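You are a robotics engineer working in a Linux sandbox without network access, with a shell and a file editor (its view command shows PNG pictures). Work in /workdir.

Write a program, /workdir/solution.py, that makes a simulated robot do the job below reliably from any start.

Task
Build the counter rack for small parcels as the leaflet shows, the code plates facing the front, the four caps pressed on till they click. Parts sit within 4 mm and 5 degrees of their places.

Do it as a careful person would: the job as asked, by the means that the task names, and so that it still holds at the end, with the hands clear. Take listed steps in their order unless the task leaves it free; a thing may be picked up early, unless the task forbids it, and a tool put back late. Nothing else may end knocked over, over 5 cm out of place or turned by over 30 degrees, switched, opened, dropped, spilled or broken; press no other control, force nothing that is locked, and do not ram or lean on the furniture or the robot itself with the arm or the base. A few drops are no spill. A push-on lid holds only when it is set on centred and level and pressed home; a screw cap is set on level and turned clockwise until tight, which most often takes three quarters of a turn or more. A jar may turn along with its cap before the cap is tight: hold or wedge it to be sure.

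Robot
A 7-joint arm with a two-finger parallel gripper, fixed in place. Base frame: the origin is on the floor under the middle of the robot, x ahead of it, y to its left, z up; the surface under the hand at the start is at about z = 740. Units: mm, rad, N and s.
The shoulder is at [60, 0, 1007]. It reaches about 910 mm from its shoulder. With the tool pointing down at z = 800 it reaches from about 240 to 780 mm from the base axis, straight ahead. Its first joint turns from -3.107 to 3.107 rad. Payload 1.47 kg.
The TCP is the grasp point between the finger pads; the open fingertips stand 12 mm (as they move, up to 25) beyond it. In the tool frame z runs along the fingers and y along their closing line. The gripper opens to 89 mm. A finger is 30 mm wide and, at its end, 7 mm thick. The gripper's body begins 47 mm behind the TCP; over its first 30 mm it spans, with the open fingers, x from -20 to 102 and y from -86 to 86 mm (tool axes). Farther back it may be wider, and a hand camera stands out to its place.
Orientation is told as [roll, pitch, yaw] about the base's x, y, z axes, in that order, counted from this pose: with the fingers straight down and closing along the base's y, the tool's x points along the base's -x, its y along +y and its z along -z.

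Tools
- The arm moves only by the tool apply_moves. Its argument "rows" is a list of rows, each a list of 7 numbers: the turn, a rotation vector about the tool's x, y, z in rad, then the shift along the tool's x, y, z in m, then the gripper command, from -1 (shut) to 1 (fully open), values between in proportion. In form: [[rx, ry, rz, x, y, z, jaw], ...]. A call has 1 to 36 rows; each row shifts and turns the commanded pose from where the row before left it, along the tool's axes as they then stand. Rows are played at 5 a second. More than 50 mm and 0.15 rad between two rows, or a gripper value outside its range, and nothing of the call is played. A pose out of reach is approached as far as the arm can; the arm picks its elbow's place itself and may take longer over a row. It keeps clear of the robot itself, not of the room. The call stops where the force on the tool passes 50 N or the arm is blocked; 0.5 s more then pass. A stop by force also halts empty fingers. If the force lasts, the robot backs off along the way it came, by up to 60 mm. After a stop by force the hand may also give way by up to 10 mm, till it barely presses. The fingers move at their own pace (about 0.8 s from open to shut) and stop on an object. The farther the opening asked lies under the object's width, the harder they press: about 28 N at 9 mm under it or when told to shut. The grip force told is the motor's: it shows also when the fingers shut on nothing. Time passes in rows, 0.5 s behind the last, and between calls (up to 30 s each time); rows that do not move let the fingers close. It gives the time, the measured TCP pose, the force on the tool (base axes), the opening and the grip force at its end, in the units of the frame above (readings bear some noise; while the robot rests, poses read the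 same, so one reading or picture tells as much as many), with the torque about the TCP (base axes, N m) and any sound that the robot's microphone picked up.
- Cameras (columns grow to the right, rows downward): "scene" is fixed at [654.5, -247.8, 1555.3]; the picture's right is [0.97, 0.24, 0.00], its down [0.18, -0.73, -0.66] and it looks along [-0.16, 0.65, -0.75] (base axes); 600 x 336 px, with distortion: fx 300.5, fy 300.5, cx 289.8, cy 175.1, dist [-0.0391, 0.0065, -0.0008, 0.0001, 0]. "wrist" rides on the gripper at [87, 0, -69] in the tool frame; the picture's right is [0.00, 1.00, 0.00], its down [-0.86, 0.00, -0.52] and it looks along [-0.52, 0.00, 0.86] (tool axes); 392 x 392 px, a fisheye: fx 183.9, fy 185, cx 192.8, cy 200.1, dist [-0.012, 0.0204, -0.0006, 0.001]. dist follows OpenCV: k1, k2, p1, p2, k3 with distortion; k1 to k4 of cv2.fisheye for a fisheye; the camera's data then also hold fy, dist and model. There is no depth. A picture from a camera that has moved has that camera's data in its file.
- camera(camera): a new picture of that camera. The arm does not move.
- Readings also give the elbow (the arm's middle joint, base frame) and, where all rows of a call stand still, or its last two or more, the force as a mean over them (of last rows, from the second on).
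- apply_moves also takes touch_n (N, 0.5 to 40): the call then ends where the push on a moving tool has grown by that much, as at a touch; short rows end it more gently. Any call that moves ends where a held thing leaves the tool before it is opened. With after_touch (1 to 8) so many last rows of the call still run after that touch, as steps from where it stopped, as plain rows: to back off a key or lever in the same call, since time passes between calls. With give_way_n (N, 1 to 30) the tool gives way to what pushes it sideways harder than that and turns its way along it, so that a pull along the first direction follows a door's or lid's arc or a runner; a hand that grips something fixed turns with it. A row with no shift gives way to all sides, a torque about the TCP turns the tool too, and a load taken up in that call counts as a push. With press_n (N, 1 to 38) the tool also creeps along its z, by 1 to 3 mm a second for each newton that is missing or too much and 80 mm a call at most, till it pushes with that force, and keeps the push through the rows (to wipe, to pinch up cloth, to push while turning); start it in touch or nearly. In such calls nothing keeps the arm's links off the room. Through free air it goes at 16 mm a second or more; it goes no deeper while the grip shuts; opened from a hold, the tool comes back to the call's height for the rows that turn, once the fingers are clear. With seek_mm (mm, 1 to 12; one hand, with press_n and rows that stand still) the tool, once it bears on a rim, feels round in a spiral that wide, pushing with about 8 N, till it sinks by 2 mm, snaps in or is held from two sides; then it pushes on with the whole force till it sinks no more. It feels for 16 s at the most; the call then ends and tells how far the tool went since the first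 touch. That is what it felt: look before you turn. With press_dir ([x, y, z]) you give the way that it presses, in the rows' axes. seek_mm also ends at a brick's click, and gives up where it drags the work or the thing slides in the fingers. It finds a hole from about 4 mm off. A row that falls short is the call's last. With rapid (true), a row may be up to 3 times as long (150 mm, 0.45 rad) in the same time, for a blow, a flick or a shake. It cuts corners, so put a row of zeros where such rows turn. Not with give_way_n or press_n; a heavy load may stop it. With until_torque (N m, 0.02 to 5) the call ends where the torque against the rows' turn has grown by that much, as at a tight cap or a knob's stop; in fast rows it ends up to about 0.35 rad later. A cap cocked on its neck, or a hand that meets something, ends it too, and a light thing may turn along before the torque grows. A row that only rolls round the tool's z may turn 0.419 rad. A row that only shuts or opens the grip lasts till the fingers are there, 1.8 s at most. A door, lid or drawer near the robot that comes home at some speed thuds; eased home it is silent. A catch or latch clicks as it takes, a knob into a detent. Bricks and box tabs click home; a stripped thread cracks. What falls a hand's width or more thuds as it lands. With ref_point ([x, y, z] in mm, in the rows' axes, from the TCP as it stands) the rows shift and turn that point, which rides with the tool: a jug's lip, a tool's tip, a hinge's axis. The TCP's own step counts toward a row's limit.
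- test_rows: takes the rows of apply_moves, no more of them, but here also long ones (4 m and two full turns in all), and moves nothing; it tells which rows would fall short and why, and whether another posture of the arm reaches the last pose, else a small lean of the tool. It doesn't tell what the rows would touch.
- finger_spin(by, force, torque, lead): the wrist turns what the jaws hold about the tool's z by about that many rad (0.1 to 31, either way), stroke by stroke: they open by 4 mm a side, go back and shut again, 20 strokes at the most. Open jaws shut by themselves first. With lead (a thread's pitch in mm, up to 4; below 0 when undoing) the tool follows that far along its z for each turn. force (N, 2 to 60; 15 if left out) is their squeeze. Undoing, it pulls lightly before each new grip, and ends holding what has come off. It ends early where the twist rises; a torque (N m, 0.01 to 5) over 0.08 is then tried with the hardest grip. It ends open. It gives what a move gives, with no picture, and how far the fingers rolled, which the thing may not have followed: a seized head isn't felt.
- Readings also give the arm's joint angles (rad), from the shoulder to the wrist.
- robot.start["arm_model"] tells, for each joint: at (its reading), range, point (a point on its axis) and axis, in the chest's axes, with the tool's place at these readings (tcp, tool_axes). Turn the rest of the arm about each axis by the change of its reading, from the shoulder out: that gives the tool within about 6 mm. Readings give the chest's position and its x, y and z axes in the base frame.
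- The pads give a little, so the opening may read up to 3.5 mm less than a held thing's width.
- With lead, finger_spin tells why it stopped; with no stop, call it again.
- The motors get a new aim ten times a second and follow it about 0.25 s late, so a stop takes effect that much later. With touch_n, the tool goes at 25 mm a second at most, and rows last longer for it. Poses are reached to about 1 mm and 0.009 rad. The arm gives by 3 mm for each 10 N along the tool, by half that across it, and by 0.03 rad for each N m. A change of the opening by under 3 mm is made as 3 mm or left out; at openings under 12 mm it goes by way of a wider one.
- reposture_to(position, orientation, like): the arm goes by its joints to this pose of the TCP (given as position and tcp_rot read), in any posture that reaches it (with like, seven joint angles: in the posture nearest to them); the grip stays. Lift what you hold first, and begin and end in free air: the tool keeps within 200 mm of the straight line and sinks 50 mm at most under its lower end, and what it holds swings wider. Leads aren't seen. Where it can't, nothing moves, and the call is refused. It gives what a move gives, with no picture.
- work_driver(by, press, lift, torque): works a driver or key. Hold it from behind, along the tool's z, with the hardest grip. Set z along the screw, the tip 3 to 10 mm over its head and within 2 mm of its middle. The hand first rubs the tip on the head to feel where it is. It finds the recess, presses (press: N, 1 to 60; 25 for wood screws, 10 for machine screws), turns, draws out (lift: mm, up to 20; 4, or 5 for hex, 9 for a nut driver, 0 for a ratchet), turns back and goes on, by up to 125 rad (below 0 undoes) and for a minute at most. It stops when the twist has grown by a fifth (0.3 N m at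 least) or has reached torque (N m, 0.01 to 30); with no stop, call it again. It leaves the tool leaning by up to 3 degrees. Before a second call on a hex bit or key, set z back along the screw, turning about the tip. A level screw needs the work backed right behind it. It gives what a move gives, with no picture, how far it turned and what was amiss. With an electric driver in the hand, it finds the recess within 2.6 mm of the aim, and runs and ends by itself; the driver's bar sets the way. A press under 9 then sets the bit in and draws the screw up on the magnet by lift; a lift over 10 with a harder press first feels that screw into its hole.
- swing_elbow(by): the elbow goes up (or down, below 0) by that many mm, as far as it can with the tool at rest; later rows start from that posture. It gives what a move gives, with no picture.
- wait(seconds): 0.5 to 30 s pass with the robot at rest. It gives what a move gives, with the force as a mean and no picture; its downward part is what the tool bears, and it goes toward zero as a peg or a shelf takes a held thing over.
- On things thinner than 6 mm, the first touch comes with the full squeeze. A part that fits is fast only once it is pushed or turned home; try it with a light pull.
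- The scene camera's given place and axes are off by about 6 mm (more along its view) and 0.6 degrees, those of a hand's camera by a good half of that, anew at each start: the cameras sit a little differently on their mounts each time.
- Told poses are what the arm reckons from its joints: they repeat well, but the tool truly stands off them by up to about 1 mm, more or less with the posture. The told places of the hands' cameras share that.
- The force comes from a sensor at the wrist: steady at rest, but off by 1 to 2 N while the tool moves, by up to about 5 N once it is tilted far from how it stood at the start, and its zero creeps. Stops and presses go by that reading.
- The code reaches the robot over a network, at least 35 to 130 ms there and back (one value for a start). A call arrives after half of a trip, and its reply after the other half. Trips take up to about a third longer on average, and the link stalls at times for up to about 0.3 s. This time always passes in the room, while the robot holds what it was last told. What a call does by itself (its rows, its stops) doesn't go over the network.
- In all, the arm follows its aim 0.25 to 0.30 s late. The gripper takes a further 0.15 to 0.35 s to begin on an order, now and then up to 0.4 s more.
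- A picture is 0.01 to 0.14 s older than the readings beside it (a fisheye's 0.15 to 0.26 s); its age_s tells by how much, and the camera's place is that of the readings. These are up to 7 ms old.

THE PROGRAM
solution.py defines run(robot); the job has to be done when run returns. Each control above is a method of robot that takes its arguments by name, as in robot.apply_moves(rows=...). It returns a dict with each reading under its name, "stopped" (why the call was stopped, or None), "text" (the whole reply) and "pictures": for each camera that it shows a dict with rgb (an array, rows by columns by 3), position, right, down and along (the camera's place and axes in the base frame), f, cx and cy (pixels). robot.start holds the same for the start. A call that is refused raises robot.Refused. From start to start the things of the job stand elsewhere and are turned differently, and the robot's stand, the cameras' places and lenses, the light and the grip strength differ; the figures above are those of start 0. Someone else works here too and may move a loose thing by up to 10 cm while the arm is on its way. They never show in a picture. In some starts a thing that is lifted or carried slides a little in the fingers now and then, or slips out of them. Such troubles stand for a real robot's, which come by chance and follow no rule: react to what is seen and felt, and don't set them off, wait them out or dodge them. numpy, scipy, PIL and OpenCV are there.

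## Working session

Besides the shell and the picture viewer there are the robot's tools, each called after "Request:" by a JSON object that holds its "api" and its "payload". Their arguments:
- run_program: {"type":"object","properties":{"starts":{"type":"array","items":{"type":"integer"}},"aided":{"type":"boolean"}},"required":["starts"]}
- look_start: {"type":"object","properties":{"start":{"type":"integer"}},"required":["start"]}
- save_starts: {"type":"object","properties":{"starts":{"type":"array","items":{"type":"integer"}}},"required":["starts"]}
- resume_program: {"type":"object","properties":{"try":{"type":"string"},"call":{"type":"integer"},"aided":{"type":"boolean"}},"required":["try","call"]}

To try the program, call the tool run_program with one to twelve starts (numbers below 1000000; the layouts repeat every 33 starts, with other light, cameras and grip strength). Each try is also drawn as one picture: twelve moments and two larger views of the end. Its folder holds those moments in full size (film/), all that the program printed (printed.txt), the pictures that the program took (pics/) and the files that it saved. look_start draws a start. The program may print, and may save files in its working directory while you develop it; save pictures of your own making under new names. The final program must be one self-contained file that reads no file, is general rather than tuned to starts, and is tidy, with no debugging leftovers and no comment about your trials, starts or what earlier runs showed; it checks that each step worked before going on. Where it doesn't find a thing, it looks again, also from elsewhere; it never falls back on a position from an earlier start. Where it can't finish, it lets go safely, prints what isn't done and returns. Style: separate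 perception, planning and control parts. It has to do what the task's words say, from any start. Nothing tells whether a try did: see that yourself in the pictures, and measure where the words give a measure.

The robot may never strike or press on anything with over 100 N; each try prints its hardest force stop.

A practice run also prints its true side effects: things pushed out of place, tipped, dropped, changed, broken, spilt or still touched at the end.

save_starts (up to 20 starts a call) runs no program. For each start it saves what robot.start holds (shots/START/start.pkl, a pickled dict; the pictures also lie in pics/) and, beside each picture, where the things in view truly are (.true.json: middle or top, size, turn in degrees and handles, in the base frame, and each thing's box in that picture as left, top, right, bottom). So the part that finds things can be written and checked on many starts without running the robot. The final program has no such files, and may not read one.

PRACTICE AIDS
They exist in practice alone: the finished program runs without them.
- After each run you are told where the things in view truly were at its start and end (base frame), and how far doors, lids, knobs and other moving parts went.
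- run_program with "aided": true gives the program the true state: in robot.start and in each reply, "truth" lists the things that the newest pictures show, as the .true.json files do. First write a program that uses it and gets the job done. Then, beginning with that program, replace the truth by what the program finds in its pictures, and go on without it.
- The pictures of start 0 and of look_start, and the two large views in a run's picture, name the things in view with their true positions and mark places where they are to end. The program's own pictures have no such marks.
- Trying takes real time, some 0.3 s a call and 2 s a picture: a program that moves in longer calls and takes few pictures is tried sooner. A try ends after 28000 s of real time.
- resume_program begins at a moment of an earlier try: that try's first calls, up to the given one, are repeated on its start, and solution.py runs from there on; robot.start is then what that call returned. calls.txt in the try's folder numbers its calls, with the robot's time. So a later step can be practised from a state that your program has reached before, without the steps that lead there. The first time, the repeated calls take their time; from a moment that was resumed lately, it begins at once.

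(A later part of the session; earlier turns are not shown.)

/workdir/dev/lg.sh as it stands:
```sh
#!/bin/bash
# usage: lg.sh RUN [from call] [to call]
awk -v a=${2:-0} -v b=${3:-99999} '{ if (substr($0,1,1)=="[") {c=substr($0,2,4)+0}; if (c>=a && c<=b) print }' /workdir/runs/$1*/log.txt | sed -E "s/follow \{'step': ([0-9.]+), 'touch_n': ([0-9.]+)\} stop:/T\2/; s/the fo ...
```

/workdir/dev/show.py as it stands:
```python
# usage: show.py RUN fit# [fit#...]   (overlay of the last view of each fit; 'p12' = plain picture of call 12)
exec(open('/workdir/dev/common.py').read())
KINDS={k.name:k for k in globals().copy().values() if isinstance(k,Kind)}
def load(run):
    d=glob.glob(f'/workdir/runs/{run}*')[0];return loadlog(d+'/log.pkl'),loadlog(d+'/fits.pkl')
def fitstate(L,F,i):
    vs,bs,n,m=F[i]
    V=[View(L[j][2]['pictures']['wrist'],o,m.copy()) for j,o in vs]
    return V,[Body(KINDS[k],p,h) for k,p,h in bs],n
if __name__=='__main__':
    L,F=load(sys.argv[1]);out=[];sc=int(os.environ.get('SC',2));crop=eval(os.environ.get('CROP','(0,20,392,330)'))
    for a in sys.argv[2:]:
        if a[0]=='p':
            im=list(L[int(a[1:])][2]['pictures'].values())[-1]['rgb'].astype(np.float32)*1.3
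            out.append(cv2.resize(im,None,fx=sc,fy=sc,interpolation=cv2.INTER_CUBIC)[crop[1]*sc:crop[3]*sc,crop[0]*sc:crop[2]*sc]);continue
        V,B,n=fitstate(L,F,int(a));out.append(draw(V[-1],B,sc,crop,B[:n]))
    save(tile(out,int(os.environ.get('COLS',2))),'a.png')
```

View /workdir/dev/a.png

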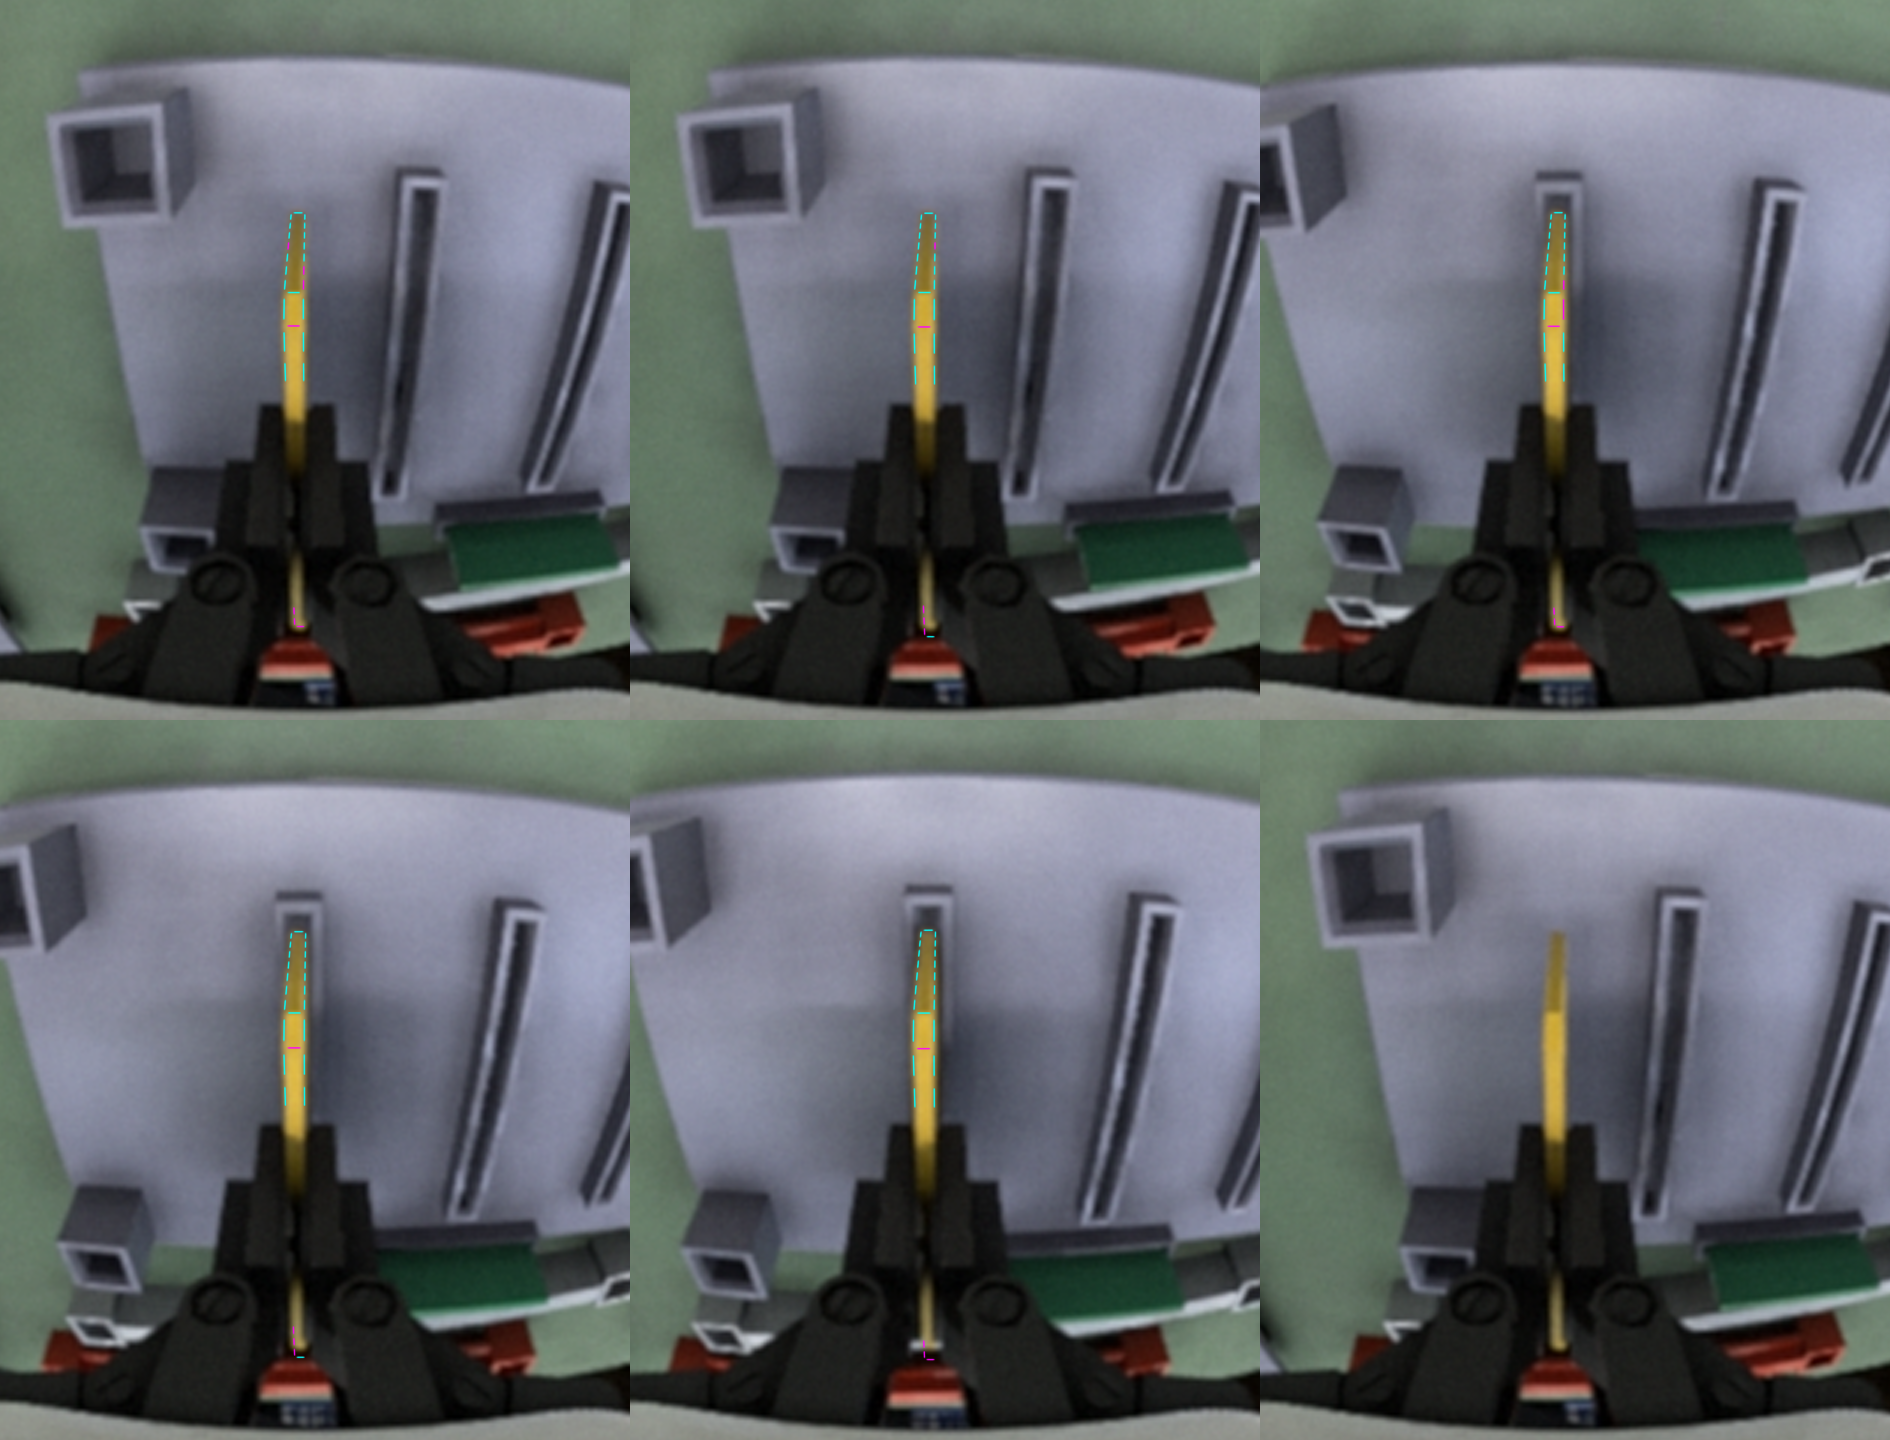

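```bash
cd /workdir; W=170 dev/lg.sh 018_start4 0 135 | grep -v 'fit#.* base' | cut -c1-140
```

```text
[ 21 67] mount (-2.9 -1.1 -1.2 | -0.3 0.5 -0.3) offset [-0.6 0.7 -0.2]
[ 21 67] SURVEY base 437,384,762 -43/0; leaflet 615,517,872 -58/0; tray 620,157,747 -45/0; stand 307,571,754 135/0; green c 530,140,763 -45/
[ 23 76] fit#0 green code plate 0.86 (0.2 -0.4 0 | 0.2 0.1 0);
[ 25 79] T5 None left (-0.1 0 0.6 | 0.1 -0.1 -0.3) F [ 0. -0.3 0.4] w 25.5 
[ 27 83] TOOK green code plate tilt 0 depth 17 open 26 w 3.9 F [-0.1 -0.1 0. ] q [ 1. -1.6]
[ 29 86] fit#2 green code plate* 0.69 (0.2 0.2 0.2 | 0 0 0);
[ 29 86] fit#3 green code plate* 0.78 (0 0.2 0.3 | 0 1.8 0);
[ 31 88] fit#5 green code plate* 0.56 (0.1 0.5 0 | 0 0 0.1);
[ 31 88] fit#6 green code plate* 0.63 (-0.2 0.3 -1.1 | 0 -2.0 0);
[ 33 91] T3 row 4:he force on the tool left (-0.2 0.3 -13.5 | -0.1 -0.2 0.2) F [0. 0. 0.] w 3.9 
[ 34 94] T12 row 8:he force on the tool left (-0.5 0.6 -7.1 | 0.4 -0.2 0) F [ 0.2 -1.2 1.1] w 3.9 
[ 34 94] LOWER green code plate True height 0.1 z in base 16.1 q [ 1. -1.1] 
[ 37 97] SEATED green code plate (0.2 0 0 | -0.2 -0.2 0.1)
[ 39 102] fit#8 divider 0.49 (0.9 0 0 | 0 0.4 0.2);
[ 41 105] T5 None left (0.1 -0.2 0.2 | -0.1 0.1 0.1) F [-0.2 0.1 -0.1] w 26.1 
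[ 43 108] TOOK divider tilt 0 depth 22 open 25 w 2.7 F [ 0.1 -0.1 -0.3] q [ 0.6 -0.1]
[ 45 112] fit#10 divider* 0.79 (0.1 0.2 0 | 0 0 0);
[ 45 112] fit#11 divider* 0.84 (0.4 0.1 -0.9 | 0 -0.3 0);
[ 47 114] fit#13 divider* 0.75 (0.1 0.1 -0.2 | 0.1 0 0);
[ 47 114] fit#14 divider* 0.81 (0.7 0.1 -1.5 | 0.1 0 0);
[ 49 117] T3 row 6:he force on the tool left (0.7 -0.5 -6.7 | -0.2 -0.1 0.1) F [-0.1 -0.1 0.7] w 2.7 
[ 49 117] LOWER divider True height -0.3 z in base 15.7 q [0.7 0.4] 
[ 52 121] SEATED divider (0.2 0.2 0 | 0 0 0.2)
[ 54 125] fit#16 divider 0.48 (-1.4 0.8 0 | -0.2 -0.1 0.9);
[ 56 128] T5 None left (-0.2 0.1 0.2 | 0 -0.1 -0.2) F [-0.4 -0.4 -0.1] w 24.9 
[ 58 132] TOOK divider tilt 0 depth 22 open 25 w 3.3 F [ 0. 0. -1.2] q [ 0.6 -0.2]
[ 60 136] fit#18 divider* 0.57 (0.1 -0.3 0.1 | -0.1 0 -0.1);
[ 60 136] fit#19 divider* 0.72 (4.0 -0.3 2.9 | -0.1 -2.0 -0.1);
[ 62 138] fit#21 divider* 0.20 (0.4 -0.3 0.3 | 0 0 -0.1);
[ 62 138] fit#22 divider* 0.21 (-0.2 -0.3 1.2 | 0 -0.7 -0.1);
[ 62 138] TROUBLE the divider is not made out in the hand
PRINT divider: the divider is not made out in the hand
[ 73 155] mount (-2.9 -1.1 -1.2 | -0.3 0.5 -0.3) offset [-0.6 0.6 -0. ]
[ 73 155] SURVEY base 438,384,762 -43/0; leaflet 614,518,872 -58/0; tray 621,156,747 -45/0; divider 4,-0,28 90/178; stand 307,571,754 135/0;
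[ 74 173] follow {} stop: row 22the held thing left t left (4.3 1.2 -70.7 | -0.2 0.3 0.1) F [0.2 0.3 0.2] w 0 
[ 74 173] TROUBLE the divider slipped out of the fingers
PRINT divider: the divider slipped out of the fingers
[ 86 188] mount (-2.9 -1.1 -1.2 | -0.3 0.5 -0.3) offset [-0.6 0.7 -0. ]
[ 86 188] SURVEY base 439,383,762 -43/0; leaflet 616,516,872 -58/0; tray 622,157,747 -45/0; stand 307,569,754 135/0; green c 388,329,775 -43
[ 88 207] fit#23 divider 0.48 (-0.1 -0.1 0 | 0.2 0 -0.2);
[ 90 210] T5 None left (0.5 0.2 0.1 | 0.3 0.1 0.3) F [0. 0. 0.] w 24.9 
[ 92 214] TOOK divider tilt 0 depth 22 open 25 w 2.7 F [ 0.2 0.1 -0.4] q [ 0.7 -0.1]
[ 94 218] fit#25 divider* 0.77 (-0.1 0.1 -0.2 | 0 0 0);
[ 94 218] fit#26 divider* 0.83 (-0.3 0.1 -0.6 | 0 -0.6 0);
[ 96 220] fit#28 divider* 0.64 (-0.1 0 0 | 0 0 0);
[ 96 220] fit#29 divider* 0.65 (-0.4 0 0.8 | 0 0.2 0);
[ 98 224] T3 row 6:he force on the tool left (0 -0.3 -6.9 | -0.2 -0.2 0.2) F [0. 0.6 1. ] w 2.7 
[ 98 224] LOWER divider True height -0.1 z in base 15.9 q [0.8 0.4] 
[101 228] SEATED divider (-0.2 0 0.3 | -0.1 -0.4 -0.2)
[103 231] fit#31 divider 0.45 (-0.8 -0.1 0 | 0.1 -0.2 0.1);
[105 235] T5 None left (0.2 0.2 -0.2 | -0.1 -0.2 0.1) F [-0.1 -0.2 0.2] w 24.9 
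[107 238] TOOK divider tilt 0 depth 22 open 25 w 2.7 F [ 0. -0.2 0.2] q [ 0.7 -0.2]
[109 242] fit#33 divider* 0.24 (-0.2 0.1 0 | 0 0 0);
[109 242] fit#34 divider* 0.24 (-0.1 0.1 -0.2 | 0 0.3 0);
[109 242] TROUBLE the divider is not made out in the hand
PRINT divider: the divider is not made out in the hand
[120 259] mount (-2.9 -1.1 -1.2 | -0.3 0.5 -0.3) offset [-0.7 0.6 0. ]
[120 259] SURVEY base 439,383,762 -44/0; leaflet 616,514,872 -58/0; tray 621,156,748 -45/0; divider -0,0,26 90/180; stand 308,570,754 135/0;
[122 276] fit#36 divider* 0.28 (0 0.1 0 | 0 0 0);
[122 276] fit#37 divider* 0.24 (0.1 0.1 -0.1 | 0 0.2 0);
[124 278] fit#39 divider* 0.55 (0 0.2 0 | 0 0 0);
[124 278] fit#40 divider* 0.56 (2.1 0 -2.7 | 0 1.3 0);
[126 281] T3 row 3:he force on the tool left (0.6 0.4 -20.6 | 0.1 0.2 -0.1) F [0. 0. 0.8] w 2.7 
[126 281] LOWER divider False height 13.6 z in base 29.6 q [0.7 0.2] 
[128 282] fit#42 divider* 0.56 (0.1 0.1 -0.2 | 0 0 0);
[128 282] fit#43 divider* 0.62 (2.0 0 -2.8 | 0 1.0 0);
[130 285] T3 row 2:he force on the tool left (0.6 0 -21.1 | -0.2 -0.3 0.5) F [ 0.2 -0.4 1. ] w 2.7 
[130 285] LOWER divider False height 14.1 z in base 30.1 q [0.7 0.2] 
[132 286] fit#45 divider* 0.61 (0.1 0.2 -0.2 | 0 0 0);
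[132 286] fit#46 divider* 0.59 (2.5 0 -3.1 | 0 1.5 0);
[134 290] T3 row 3:he force on the tool left (-0.4 0.4 -21.0 | 0 0.1 -0.1) F [ 0. -0.2 0.7] w 2.7 
[134 290] LOWER divider False height 14.0 z in base 30.0 q [0.7 0.2] 
```

```bash
cd /workdir; W=170 dev/lg.sh 018_start5 0 150 | grep -v 'fit#.* base [0-9. ]*([^;]*;$' | cut -c1-140 | tail -42
```

```text
[ 78 165] LOWER divider True height -0.1 z in base 15.9 q [0.3 0. ] 
[ 81 169] SEATED divider (-0.5 0.4 0.4 | -0.1 0 -0.2)
[ 83 172] fit#32 post 0.69 (-0.3 0.4 0 | -0.1 -0.1 0);
[ 85 177] T5 None left (0.3 0 0.3 | -0.2 0.3 0.2) F [-0.1 0. 0.6] w 38.0 
[ 87 180] TOOK post tilt 0 depth 34 open 38 w 16.0 F [ 0.1 0. -0.4] q [0.4 0.5]
[ 89 183] fit#34 post* 0.64 (0.2 -0.1 -0.8 | 0 0.2 0);
[ 89 183] fit#35 post* 0.66 (0.9 0 -1.4 | 0.1 0.2 0);
[ 91 185] fit#37 post* 0.63 (0.3 0 -0.2 | 0 0 0);
[ 91 185] fit#38 post* 0.67 (1.8 0 -1.5 | 0 -0.6 0);
[ 93 190] T3 row 10(1.1 0.1 -7.9 | 0.2 0.2 -0.3) F [-0.1 0.1 0.7] w 16.0 
[ 93 190] LOWER post True height 0.9 z in base 16.9 q [0.4 0.3] 
[ 96 194] SEATED post (-1.0 1.6 1.2 | 0.2 0 0.2)
[ 98 197] fit#40 post 0.71 (0.1 0 0 | -0.2 -0.1 0);
[100 201] T5 None left (0.5 0.4 0.8 | 0.1 -0.2 -0.2) F [-0.5 0.2 0.4] w 38.0 
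[102 205] TOOK post tilt 0 depth 34 open 38 w 16.0 F [-0.1 0.1 -0.4] q [0.4 0.5]
[104 208] fit#42 post* 0.61 (0.1 0.1 -0.5 | 0 0 0);
[104 208] fit#43 post* 0.64 (1.7 0 -2.2 | -0.1 -0.4 0);
[106 211] fit#45 post* 0.56 (0.1 0 -0.3 | 0 0 0);
[106 211] fit#46 post* 0.61 (1.9 0 -2.1 | 0 -0.5 0);
[108 216] T3 row 10(-0.2 0.3 -7.1 | 0.1 0.2 0.2) F [0.2 0.3 0.3] w 16.0 
[108 216] LOWER post True height 0.1 z in base 16.1 q [0.3 0.3] 
[111 220] SEATED post (-0.5 0.4 0.3 | 0.2 0.1 -0.1)
[113 222] fit#48 post 0.69 (0.6 -0.1 0 | -0.2 -0.2 0);
[115 227] T5 None left (-0.5 0.6 -0.8 | 0 -0.4 -0.3) F [-0.4 -0.6 0.3] w 38.0 
[117 230] TOOK post tilt 10 depth 34 open 38 w 16.0 F [-0.3 -0.3 -0.6] q [0.3 0.5]
[119 235] fit#50 post* 0.63 (-0.2 0 -0.4 | 0 0.1 0);
[119 235] fit#51 post* 0.63 (0.1 0 -0.8 | 0 0.1 0);
[121 237] fit#53 post* 0.66 (0.1 0 -0.3 | 0 0 0);
[121 237] fit#54 post* 0.67 (0.9 -0.1 -1.1 | 0 -0.2 0);
[123 242] T3 row 10(0.9 -0.1 -8.3 | 0 0.1 0.2) F [ 1.1 -0.3 0.7] w 16.0 
[123 242] LOWER post True height 1.3 z in base 17.3 q [ 0.2 -0.2] 
[126 246] SEATED post (0.1 0.2 1.5 | 0 0 -0.2)
[128 250] fit#56 post 0.72 (0.1 0.6 0 | 0.1 -0.3 0);
[130 254] T5 None left (-1.2 0.1 -0.2 | 0.1 0 0.1) F [-0.2 -0.6 0.3] w 38.0 
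[132 258] TOOK post tilt 10 depth 34 open 38 w 16.0 F [-0.1 -0.4 -0.4] q [0.3 0.5]
[133 262] follow {} stop: row 15the held thing left t left (-13.2 -115.6 -26.5 | 0.4 -0.1 -0.2) F [ 0.3 -1.2 0.3] w 0 
[133 262] TROUBLE the post slipped out of the fingers
PRINT post: the post slipped out of the fingers
[145 281] mount (1.3 -0.7 2.6 | 0.1 -0.1 0.1) offset [-0.8 -0.4 -0.1]
[145 281] SURVEY base 488,417,761 -46/0; leaflet 634,526,872 -48/0; tray 655,192,748 -45/0; stand 340,606,754 135/0; green c 435,365,773 -46
[145 281] TROUBLE no post was found
PRINT post: no post was found
```

```bash
cd /workdir; SC=2 COLS=4 CROP="(40,40,350,350)" python dev/show.py 018_start4 p55 18 19 p62 p66 p88 p109 p124; sed -n 60,80p runs/018_start4/calls.txt
```

```text
60 135.5 s camera
61 137.7 s apply_moves
62 137.7 s camera
63 139.6 s apply_moves
64 145.0 s apply_moves
65 145.0 s camera
66 147.5 s apply_moves
67 147.5 s camera
68 150.0 s apply_moves
69 150.1 s camera
70 152.7 s apply_moves
71 152.8 s camera
72 155.4 s apply_moves
73 155.5 s camera
74 172.7 s apply_moves
75 174.7 s apply_moves
76 175.7 s apply_moves
77 178.8 s apply_moves
78 178.8 s camera
79 181.1 s apply_moves
80 181.1 s cameraTraceback (most recent call last):
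  File "/workdir/dev/show.py", line 14, in <module>
    im=list(L[int(a[1:])][2]['pictures'].values())[-1]['rgb'].astype(np.float32)*1.3
       ~~~~~~~~~~~~~~~~~~~~~~~~~~~~~~~~~~~~~~~~~~~^^^^
IndexError: list index out of range
```

View /workdir/dev/a.png

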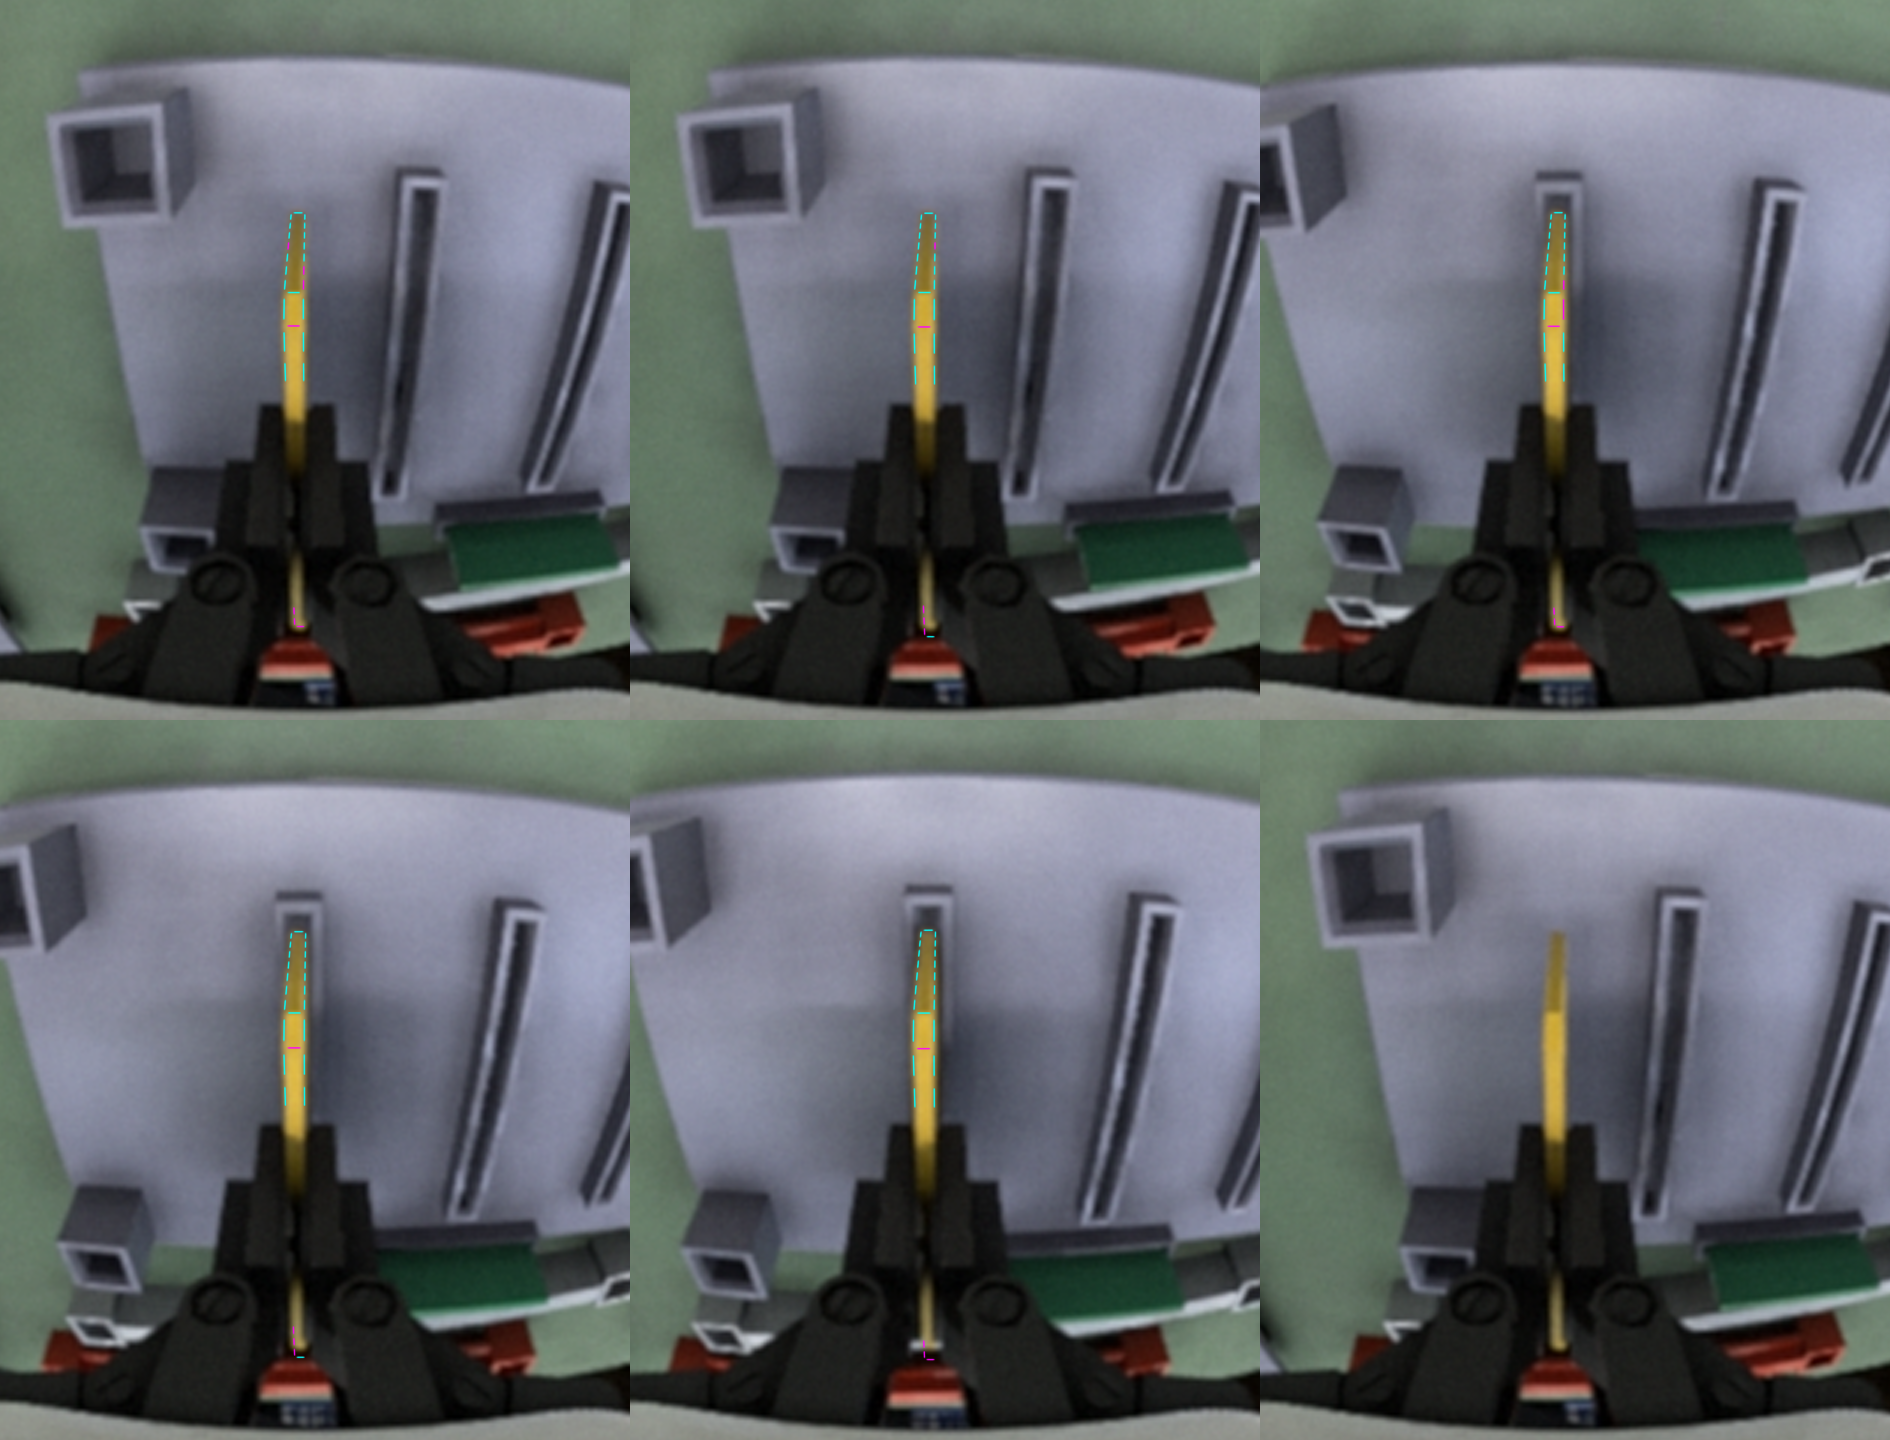

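```bash
cd /workdir; SC=2 COLS=4 CROP="(60,40,330,350)" python dev/show.py 018_start4 p45 18 p60 p62 p65 p73 p109 p124
```

```text
(no output)
```

View /workdir/dev/a.png

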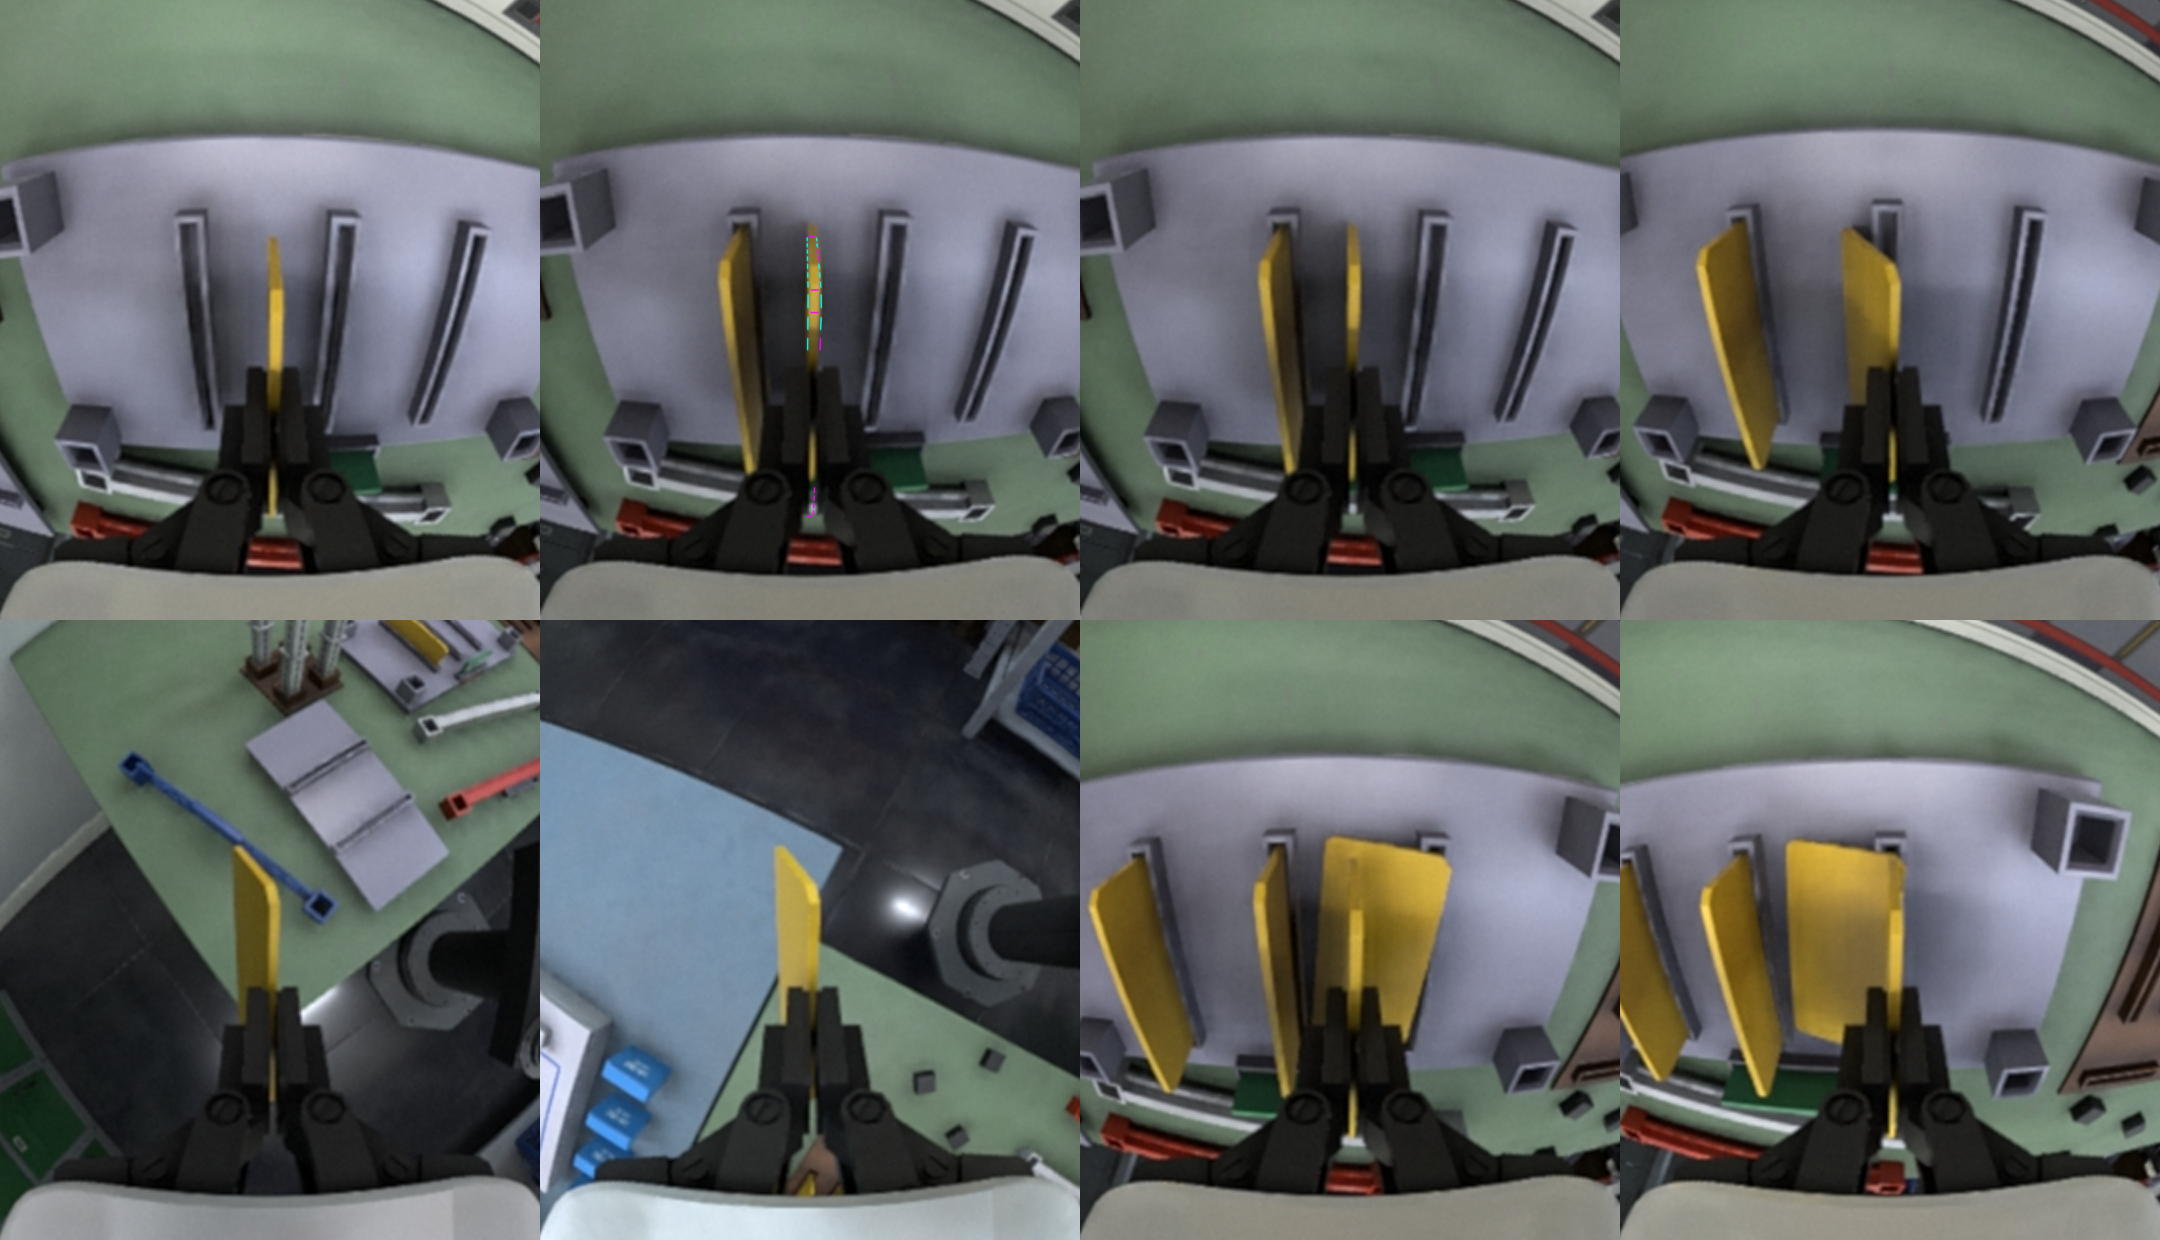

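```bash
cd /workdir; W=170 dev/lg.sh 018_start7 130 345 | grep -v 'fit#[0-9]* base [0-9. ]*([^;]*;$' | grep -v 'T5 None' | cut -c1-130 | awk '/TROUBLE|TOOK|SEATED|LOWER|cap|beam\*|panel\*|back\*/' | cut -c1-120 | head -90
```

```text
[132 258] TOOK post tilt 20 depth 34 open 38 w 16.1 F [ 0.2 0.5 -1.7] q [0.5 0.8]
[138 270] LOWER post True height 1.3 z in base 17.3 q [0.7 0.1] 
[141 273] SEATED post (0 1.2 1.5 | 0.3 -0.1 0)
[145 282] TROUBLE the fingers met something on the way to the rear beam
[163 327] TOOK rear beam tilt 0 depth 8.5 open 34 w 12.0 F [ 0.1 0.1 -1.3] q [ 0.4 -1.1]
[165 331] fit#68 rear beam* 0.73 (0.1 0.1 -0.2 | 0 0 0.1);
[165 331] fit#69 rear beam* 0.73 (0.1 0.1 -0.2 | 0 0 0.1);
[167 334] fit#72 rear beam* 0.77 (0 0.1 0 | 0 0 0.1);
[167 334] fit#73 rear beam* 0.77 (0 0.1 0 | 0 0 0.1);
[169 343] LOWER rear beam True height 1.0 z in base 102.0 q [ 0.3 -1.4] 
[172 346] SEATED rear beam (0.3 0 1.5 | -0.4 0.1 0)
[178 357] TOOK front beam tilt 0 depth 8.5 open 34 w 12.0 F [ 0.4 0.2 -1.3] q [ 0.4 -1.4]
[180 360] fit#78 front beam* 0.73 (0 0.1 -0.2 | -0.1 0.1 0.1);
[180 360] fit#79 front beam* 0.74 (0 0.1 -0.2 | -0.1 0.1 0.1);
[182 363] fit#82 front beam* 0.75 (0 0.1 0 | 0 0 0.1);
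[182 363] fit#83 front beam* 0.75 (0 0.1 0 | 0 0 0.1);
[184 372] LOWER front beam True height 1.2 z in base 101.7 q [ 0.4 -1.4] 
[187 376] SEATED front beam (-0.1 0.4 1.3 | 0.2 0.2 -0.3)
[193 388] TOOK shelf panel tilt 0 depth 9 open 33 w 11.3 F [ 0.1 0.3 -1.8] q [ 0.5 -0.7]
[195 393] fit#88 shelf panel* 0.75 (-0.1 0 0.1 | 0.2 -0.1 -0.1);
[195 393] fit#89 shelf panel* 0.75 (-0.1 0 0.1 | 0.2 -0.1 -0.1);
[198 399] fit#92 shelf panel* 0.61 (2.2 0 -0.1 | 0.1 -0.2 -0.1);
[198 399] fit#93 shelf panel* 0.61 (2.2 0 -0.1 | 0.1 -0.2 -0.1);
[200 405] LOWER shelf panel True height 0.2 z in base 117.8 q [0.2 0.1] 
[203 408] SEATED shelf panel (-0.4 0.5 1.7 | -0.3 -0.1 0)
[209 420] TOOK purple code plate tilt 0 depth 10 open 26 w 3.9 F [ 0. 0. -0.5] q [ 0.3 -1.9]
[217 436] LOWER purple code plate True height 3.3 z in base 107.6 q [ 0.6 -1.4] 
[220 440] SEATED purple code plate (-0.1 0.8 4.8 | 0.3 0.1 -0.2)
[226 454] TOOK divider tilt 0 depth 22 open 25 w 2.8 F [ 0. 0. -0.4] q [ 0.2 -0.3]
[232 467] LOWER divider True height 0.2 z in base 126.1 q [0.3 0.2] 
[235 471] SEATED divider (-0.4 0.9 1.9 | -0.1 -0.1 -0.2)
[241 483] TOOK divider tilt 0 depth 22 open 25 w 2.8 F [ 0.2 0.4 -0.3] q [ 0.2 -0.4]
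[247 497] LOWER divider True height 0 z in base 126.0 q [0.3 0.1] 
[250 500] SEATED divider (-0.9 0.2 2.0 | -0.1 -0.2 -0.2)
[256 514] TOOK wire back tilt 40 depth 19 open 30 w 8.1 F [ 0.4 0.1 -2.1] q [0.2 1.4]
[258 520] fit#128 wire back* 0.90 (-0.4 0.2 0.3 | 0 -0.1 0.1);
[258 520] fit#129 wire back* 0.90 (-0.6 0.2 0.5 | 0 0 0.1);
[260 523] fit#132 wire back* 0.90 (0 0.2 0 | 0 0 0.1);
[260 523] fit#133 wire back* 0.90 (-0.1 0.2 0.1 | 0 0.1 0.1);
[262 532] LOWER wire back True height 0.9 z in base 127.9 q [ 1.2 -1.5] 
[265 536] SEATED wire back (0.9 -0.7 2.6 | 0.4 -0.1 -0.1)
[267 544] fit#135 cap 0.90 (1.5 0.4 0 | 0 0 -0.1);
[271 550] TOOK cap tilt 0 depth 11.5 open 45 w 23.2 F [ 0.3 0.3 -0.1] q [1. 0.4]
[273 555] fit#138 cap* 0.47 (-0.3 0.1 -0.1 | 0 0 0);
[273 555] fit#139 cap* 0.66 (0.2 0.1 -0.7 | 0 6.4 0);
[275 558] fit#142 cap* 0.71 (0.1 0.1 0 | 0 0.1 0);
[275 558] fit#143 cap* 0.76 (0.6 0 -0.4 | 0 1.2 0);
[279 568] LOWER cap True height 2.1 z in base 183.1 q [1. 0.6] snap
[282 572] fit#144 cap 0.39 (-2.2 0.1 0 | 0 -0.1 0); base 0.73 (-0.1 0.1 0 | 0 0 0);
[282 572] SEATED cap (-0.3 4.9 2.1 | 1.6 0.2 -0.2)
[284 578] fit#145 cap 0.71 (1.0 0.2 0 | 0 0 0);
[288 584] TOOK cap tilt 10 depth 11.5 open 45 w 23.2 F [ 0.4 0.7 -0.4] q [0.8 0. ]
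[290 590] fit#148 cap* 0.64 (-0.5 0 -1.0 | 0 0 0);
[290 590] fit#149 cap* 0.65 (0 0 -1.7 | 0 1.3 0);
[292 593] fit#152 cap* 0.59 (0.4 0 -0.3 | 0 0 0);
[292 593] fit#153 cap* 0.59 (1.2 0 -1.1 | 0 0.4 0);
[296 605] LOWER cap True height 2.1 z in base 184.0 q [0.9 0.6] snap
[299 609] fit#154 cap 0.66 (-1.7 -0.7 0.3 | 0 0 -0.1); base 0.65 (-0.1 0.2 0 | -0.1 0 0);
[299 609] SEATED cap (0.3 -0.7 3.3 | 0.7 0.1 -0.5)
[301 616] fit#155 cap 0.74 (0.6 1.1 0 | 0 0 -0.4);
[305 622] TOOK cap tilt 0 depth 11.5 open 45 w 23.2 F [ 0.2 0.4 -0.3] q [ 0.7 -1.6]
[307 626] fit#158 cap* 0.80 (0.1 0 -0.1 | 0 -0.1 0);
[307 626] fit#159 cap* 0.83 (0.5 0 -0.6 | 0 -1.1 0);
[309 629] fit#162 cap* 0.67 (0.1 0.1 0.2 | 0 0 0);
[309 629] fit#163 cap* 0.72 (-0.4 0.1 0.4 | 0 -1.5 0);
[312 637] LOWER cap True height -0.4 z in base 181.8 q [ 1. -1.5] snap
[315 640] fit#164 cap 0.64 (-0.9 -0.9 0.3 | 0 0 0.1); base 0.70 (-0.1 0.3 -0.5 | 0 0 -0.1);
[315 640] SEATED cap (0.1 1.2 1.6 | 0.6 0 0.3)
[317 648] fit#165 cap 0.76 (-0.7 1.1 0 | 0 0 0.1);
[321 654] TOOK cap tilt 10 depth 11.5 open 45 w 23.2 F [ 0.4 -0.1 -0.4] q [0.3 0.8]
[323 659] fit#168 cap* 0.64 (0.2 0 -0.2 | 0 0 0);
[323 659] fit#169 cap* 0.64 (0.6 0 -0.8 | 0 0.3 0);
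[325 662] fit#172 cap* 0.60 (0.2 0 -0.1 | 0 0 0);
[325 662] fit#173 cap* 0.61 (0.4 0 -0.4 | 0 0.5 0);
[329 673] LOWER cap True height -7.6 z in base 175.2 q [0.6 0.1] snap
[332 677] fit#174 cap 0.29 (-0.1 -0.1 0.1 | 0 0 0); base 0.65 (0 -0.1 0 | 0 0 -0.1);
[332 677] TROUBLE the cap does not sit in its place
PRINT cap: the cap does not sit in its place
[343 693] TROUBLE no cap was found
PRINT cap: no cap was found
```

```bash
cd /workdir; W=170 dev/lg.sh 018_start7 143 146;  W=170 dev/lg.sh 018_start7 212 218 | grep -v fit; W=170 dev/lg.sh 018_start7 274 280; W=170 dev/lg.sh 018_start7 323 330;  SC=2 COLS=4 CROP="(60,80,330,350)" python dev/show.py 018_start7 65 139 144 172 p325 174 p332 p220
```

```text
[143 279] fit#64 rear beam 0.93 (0.2 -0.5 0 | 0 0 0);
[145 282] T5 row 5:he force on the tool left (0 1.1 -7.8 | 0.2 0 -0.1) F [0.3 0.2 0.4] w 34.5 
[145 282] TROUBLE the fingers met something on the way to the rear beam
PRINT rear beam: the fingers met something on the way to the rear beam
[213 429] T4 None left (-0.1 -0.8 0.3 | -0.2 0.2 0.1) F [ 0.4 0.3 -0.1] w 3.9 
[216 434] T3 row 5:he force on the tool left (0.6 0.5 -10.4 | 0.2 -0.1 -0.1) F [0.3 0.5 0.5] w 3.9 
[217 436] T12 row 6:he force on the tool left (0.5 1.1 -10.3 | -0.2 -0.1 -0.2) F [0.2 0.2 0.8] w 3.9 
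[217 436] LOWER purple code plate True height 3.3 z in base 107.6 q [ 0.6 -1.4] 
[275 558] fit#140 base 0.80 (0.2 0.2 -0.1 | 0 0 0);
[275 558] fit#141 post 0.73 (0.2 -0.3 0 | -0.1 -0.1 0);
[275 558] fit#142 cap* 0.71 (0.1 0.1 0 | 0 0.1 0);
[275 558] fit#143 cap* 0.76 (0.6 0 -0.4 | 0 1.2 0);
[277 563] T3 row 5:he force on the tool left (-0.4 -0.2 -11.2 | 0.3 -0.1 -0.1) F [0. 0. 1.3] w 23.2 
[278 566] T12 row 7:he force on the tool left (-0.2 -0.2 -9.2 | -0.1 0.4 0.1) F [0. 0.1 1. ] w 23.2 
[279 568] T22 row 10(1.0 -2.1 -27.4 | 0 1.5 0.1) F [0.8 0.4 1.3] w 23.2 snap
[279 568] LOWER cap True height 2.1 z in base 183.1 q [1. 0.6] snap
[323 659] fit#166 base 0.62 (-0.3 0.5 0.2 | 0 0.1 -0.2);
[323 659] fit#167 post 0.51 (-0.2 0.2 0.2 | -0.1 -0.2 0);
[323 659] fit#168 cap* 0.64 (0.2 0 -0.2 | 0 0 0);
[323 659] fit#169 cap* 0.64 (0.6 0 -0.8 | 0 0.3 0);
[325 662] fit#170 base 0.65 (-0.2 -0.2 0.1 | 0 0.1 0);
[325 662] fit#171 post 0.57 (0 0.1 0.1 | -0.1 0 0);
[325 662] fit#172 cap* 0.60 (0.2 0 -0.1 | 0 0 0);
[325 662] fit#173 cap* 0.61 (0.4 0 -0.4 | 0 0.5 0);
[327 669] T3 row 5:he force on the tool left (1.8 0.1 -9.5 | 0.2 0.2 0.2) F [0. 0.2 0.1] w 23.2 
[328 670] T12 left (2.6 0.1 -9.2 | -0.2 0.6 -0.2) F [-0.2 0. 9.7] w 23.2 
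[329 673] T22 row 12(4.3 -0.4 -17.0 | -0.1 0.4 0.3) F [ 1.1 1.8 -1.5] w 23.2 snap
[329 673] LOWER cap True height -7.6 z in base 175.2 q [0.6 0.1] snap
```

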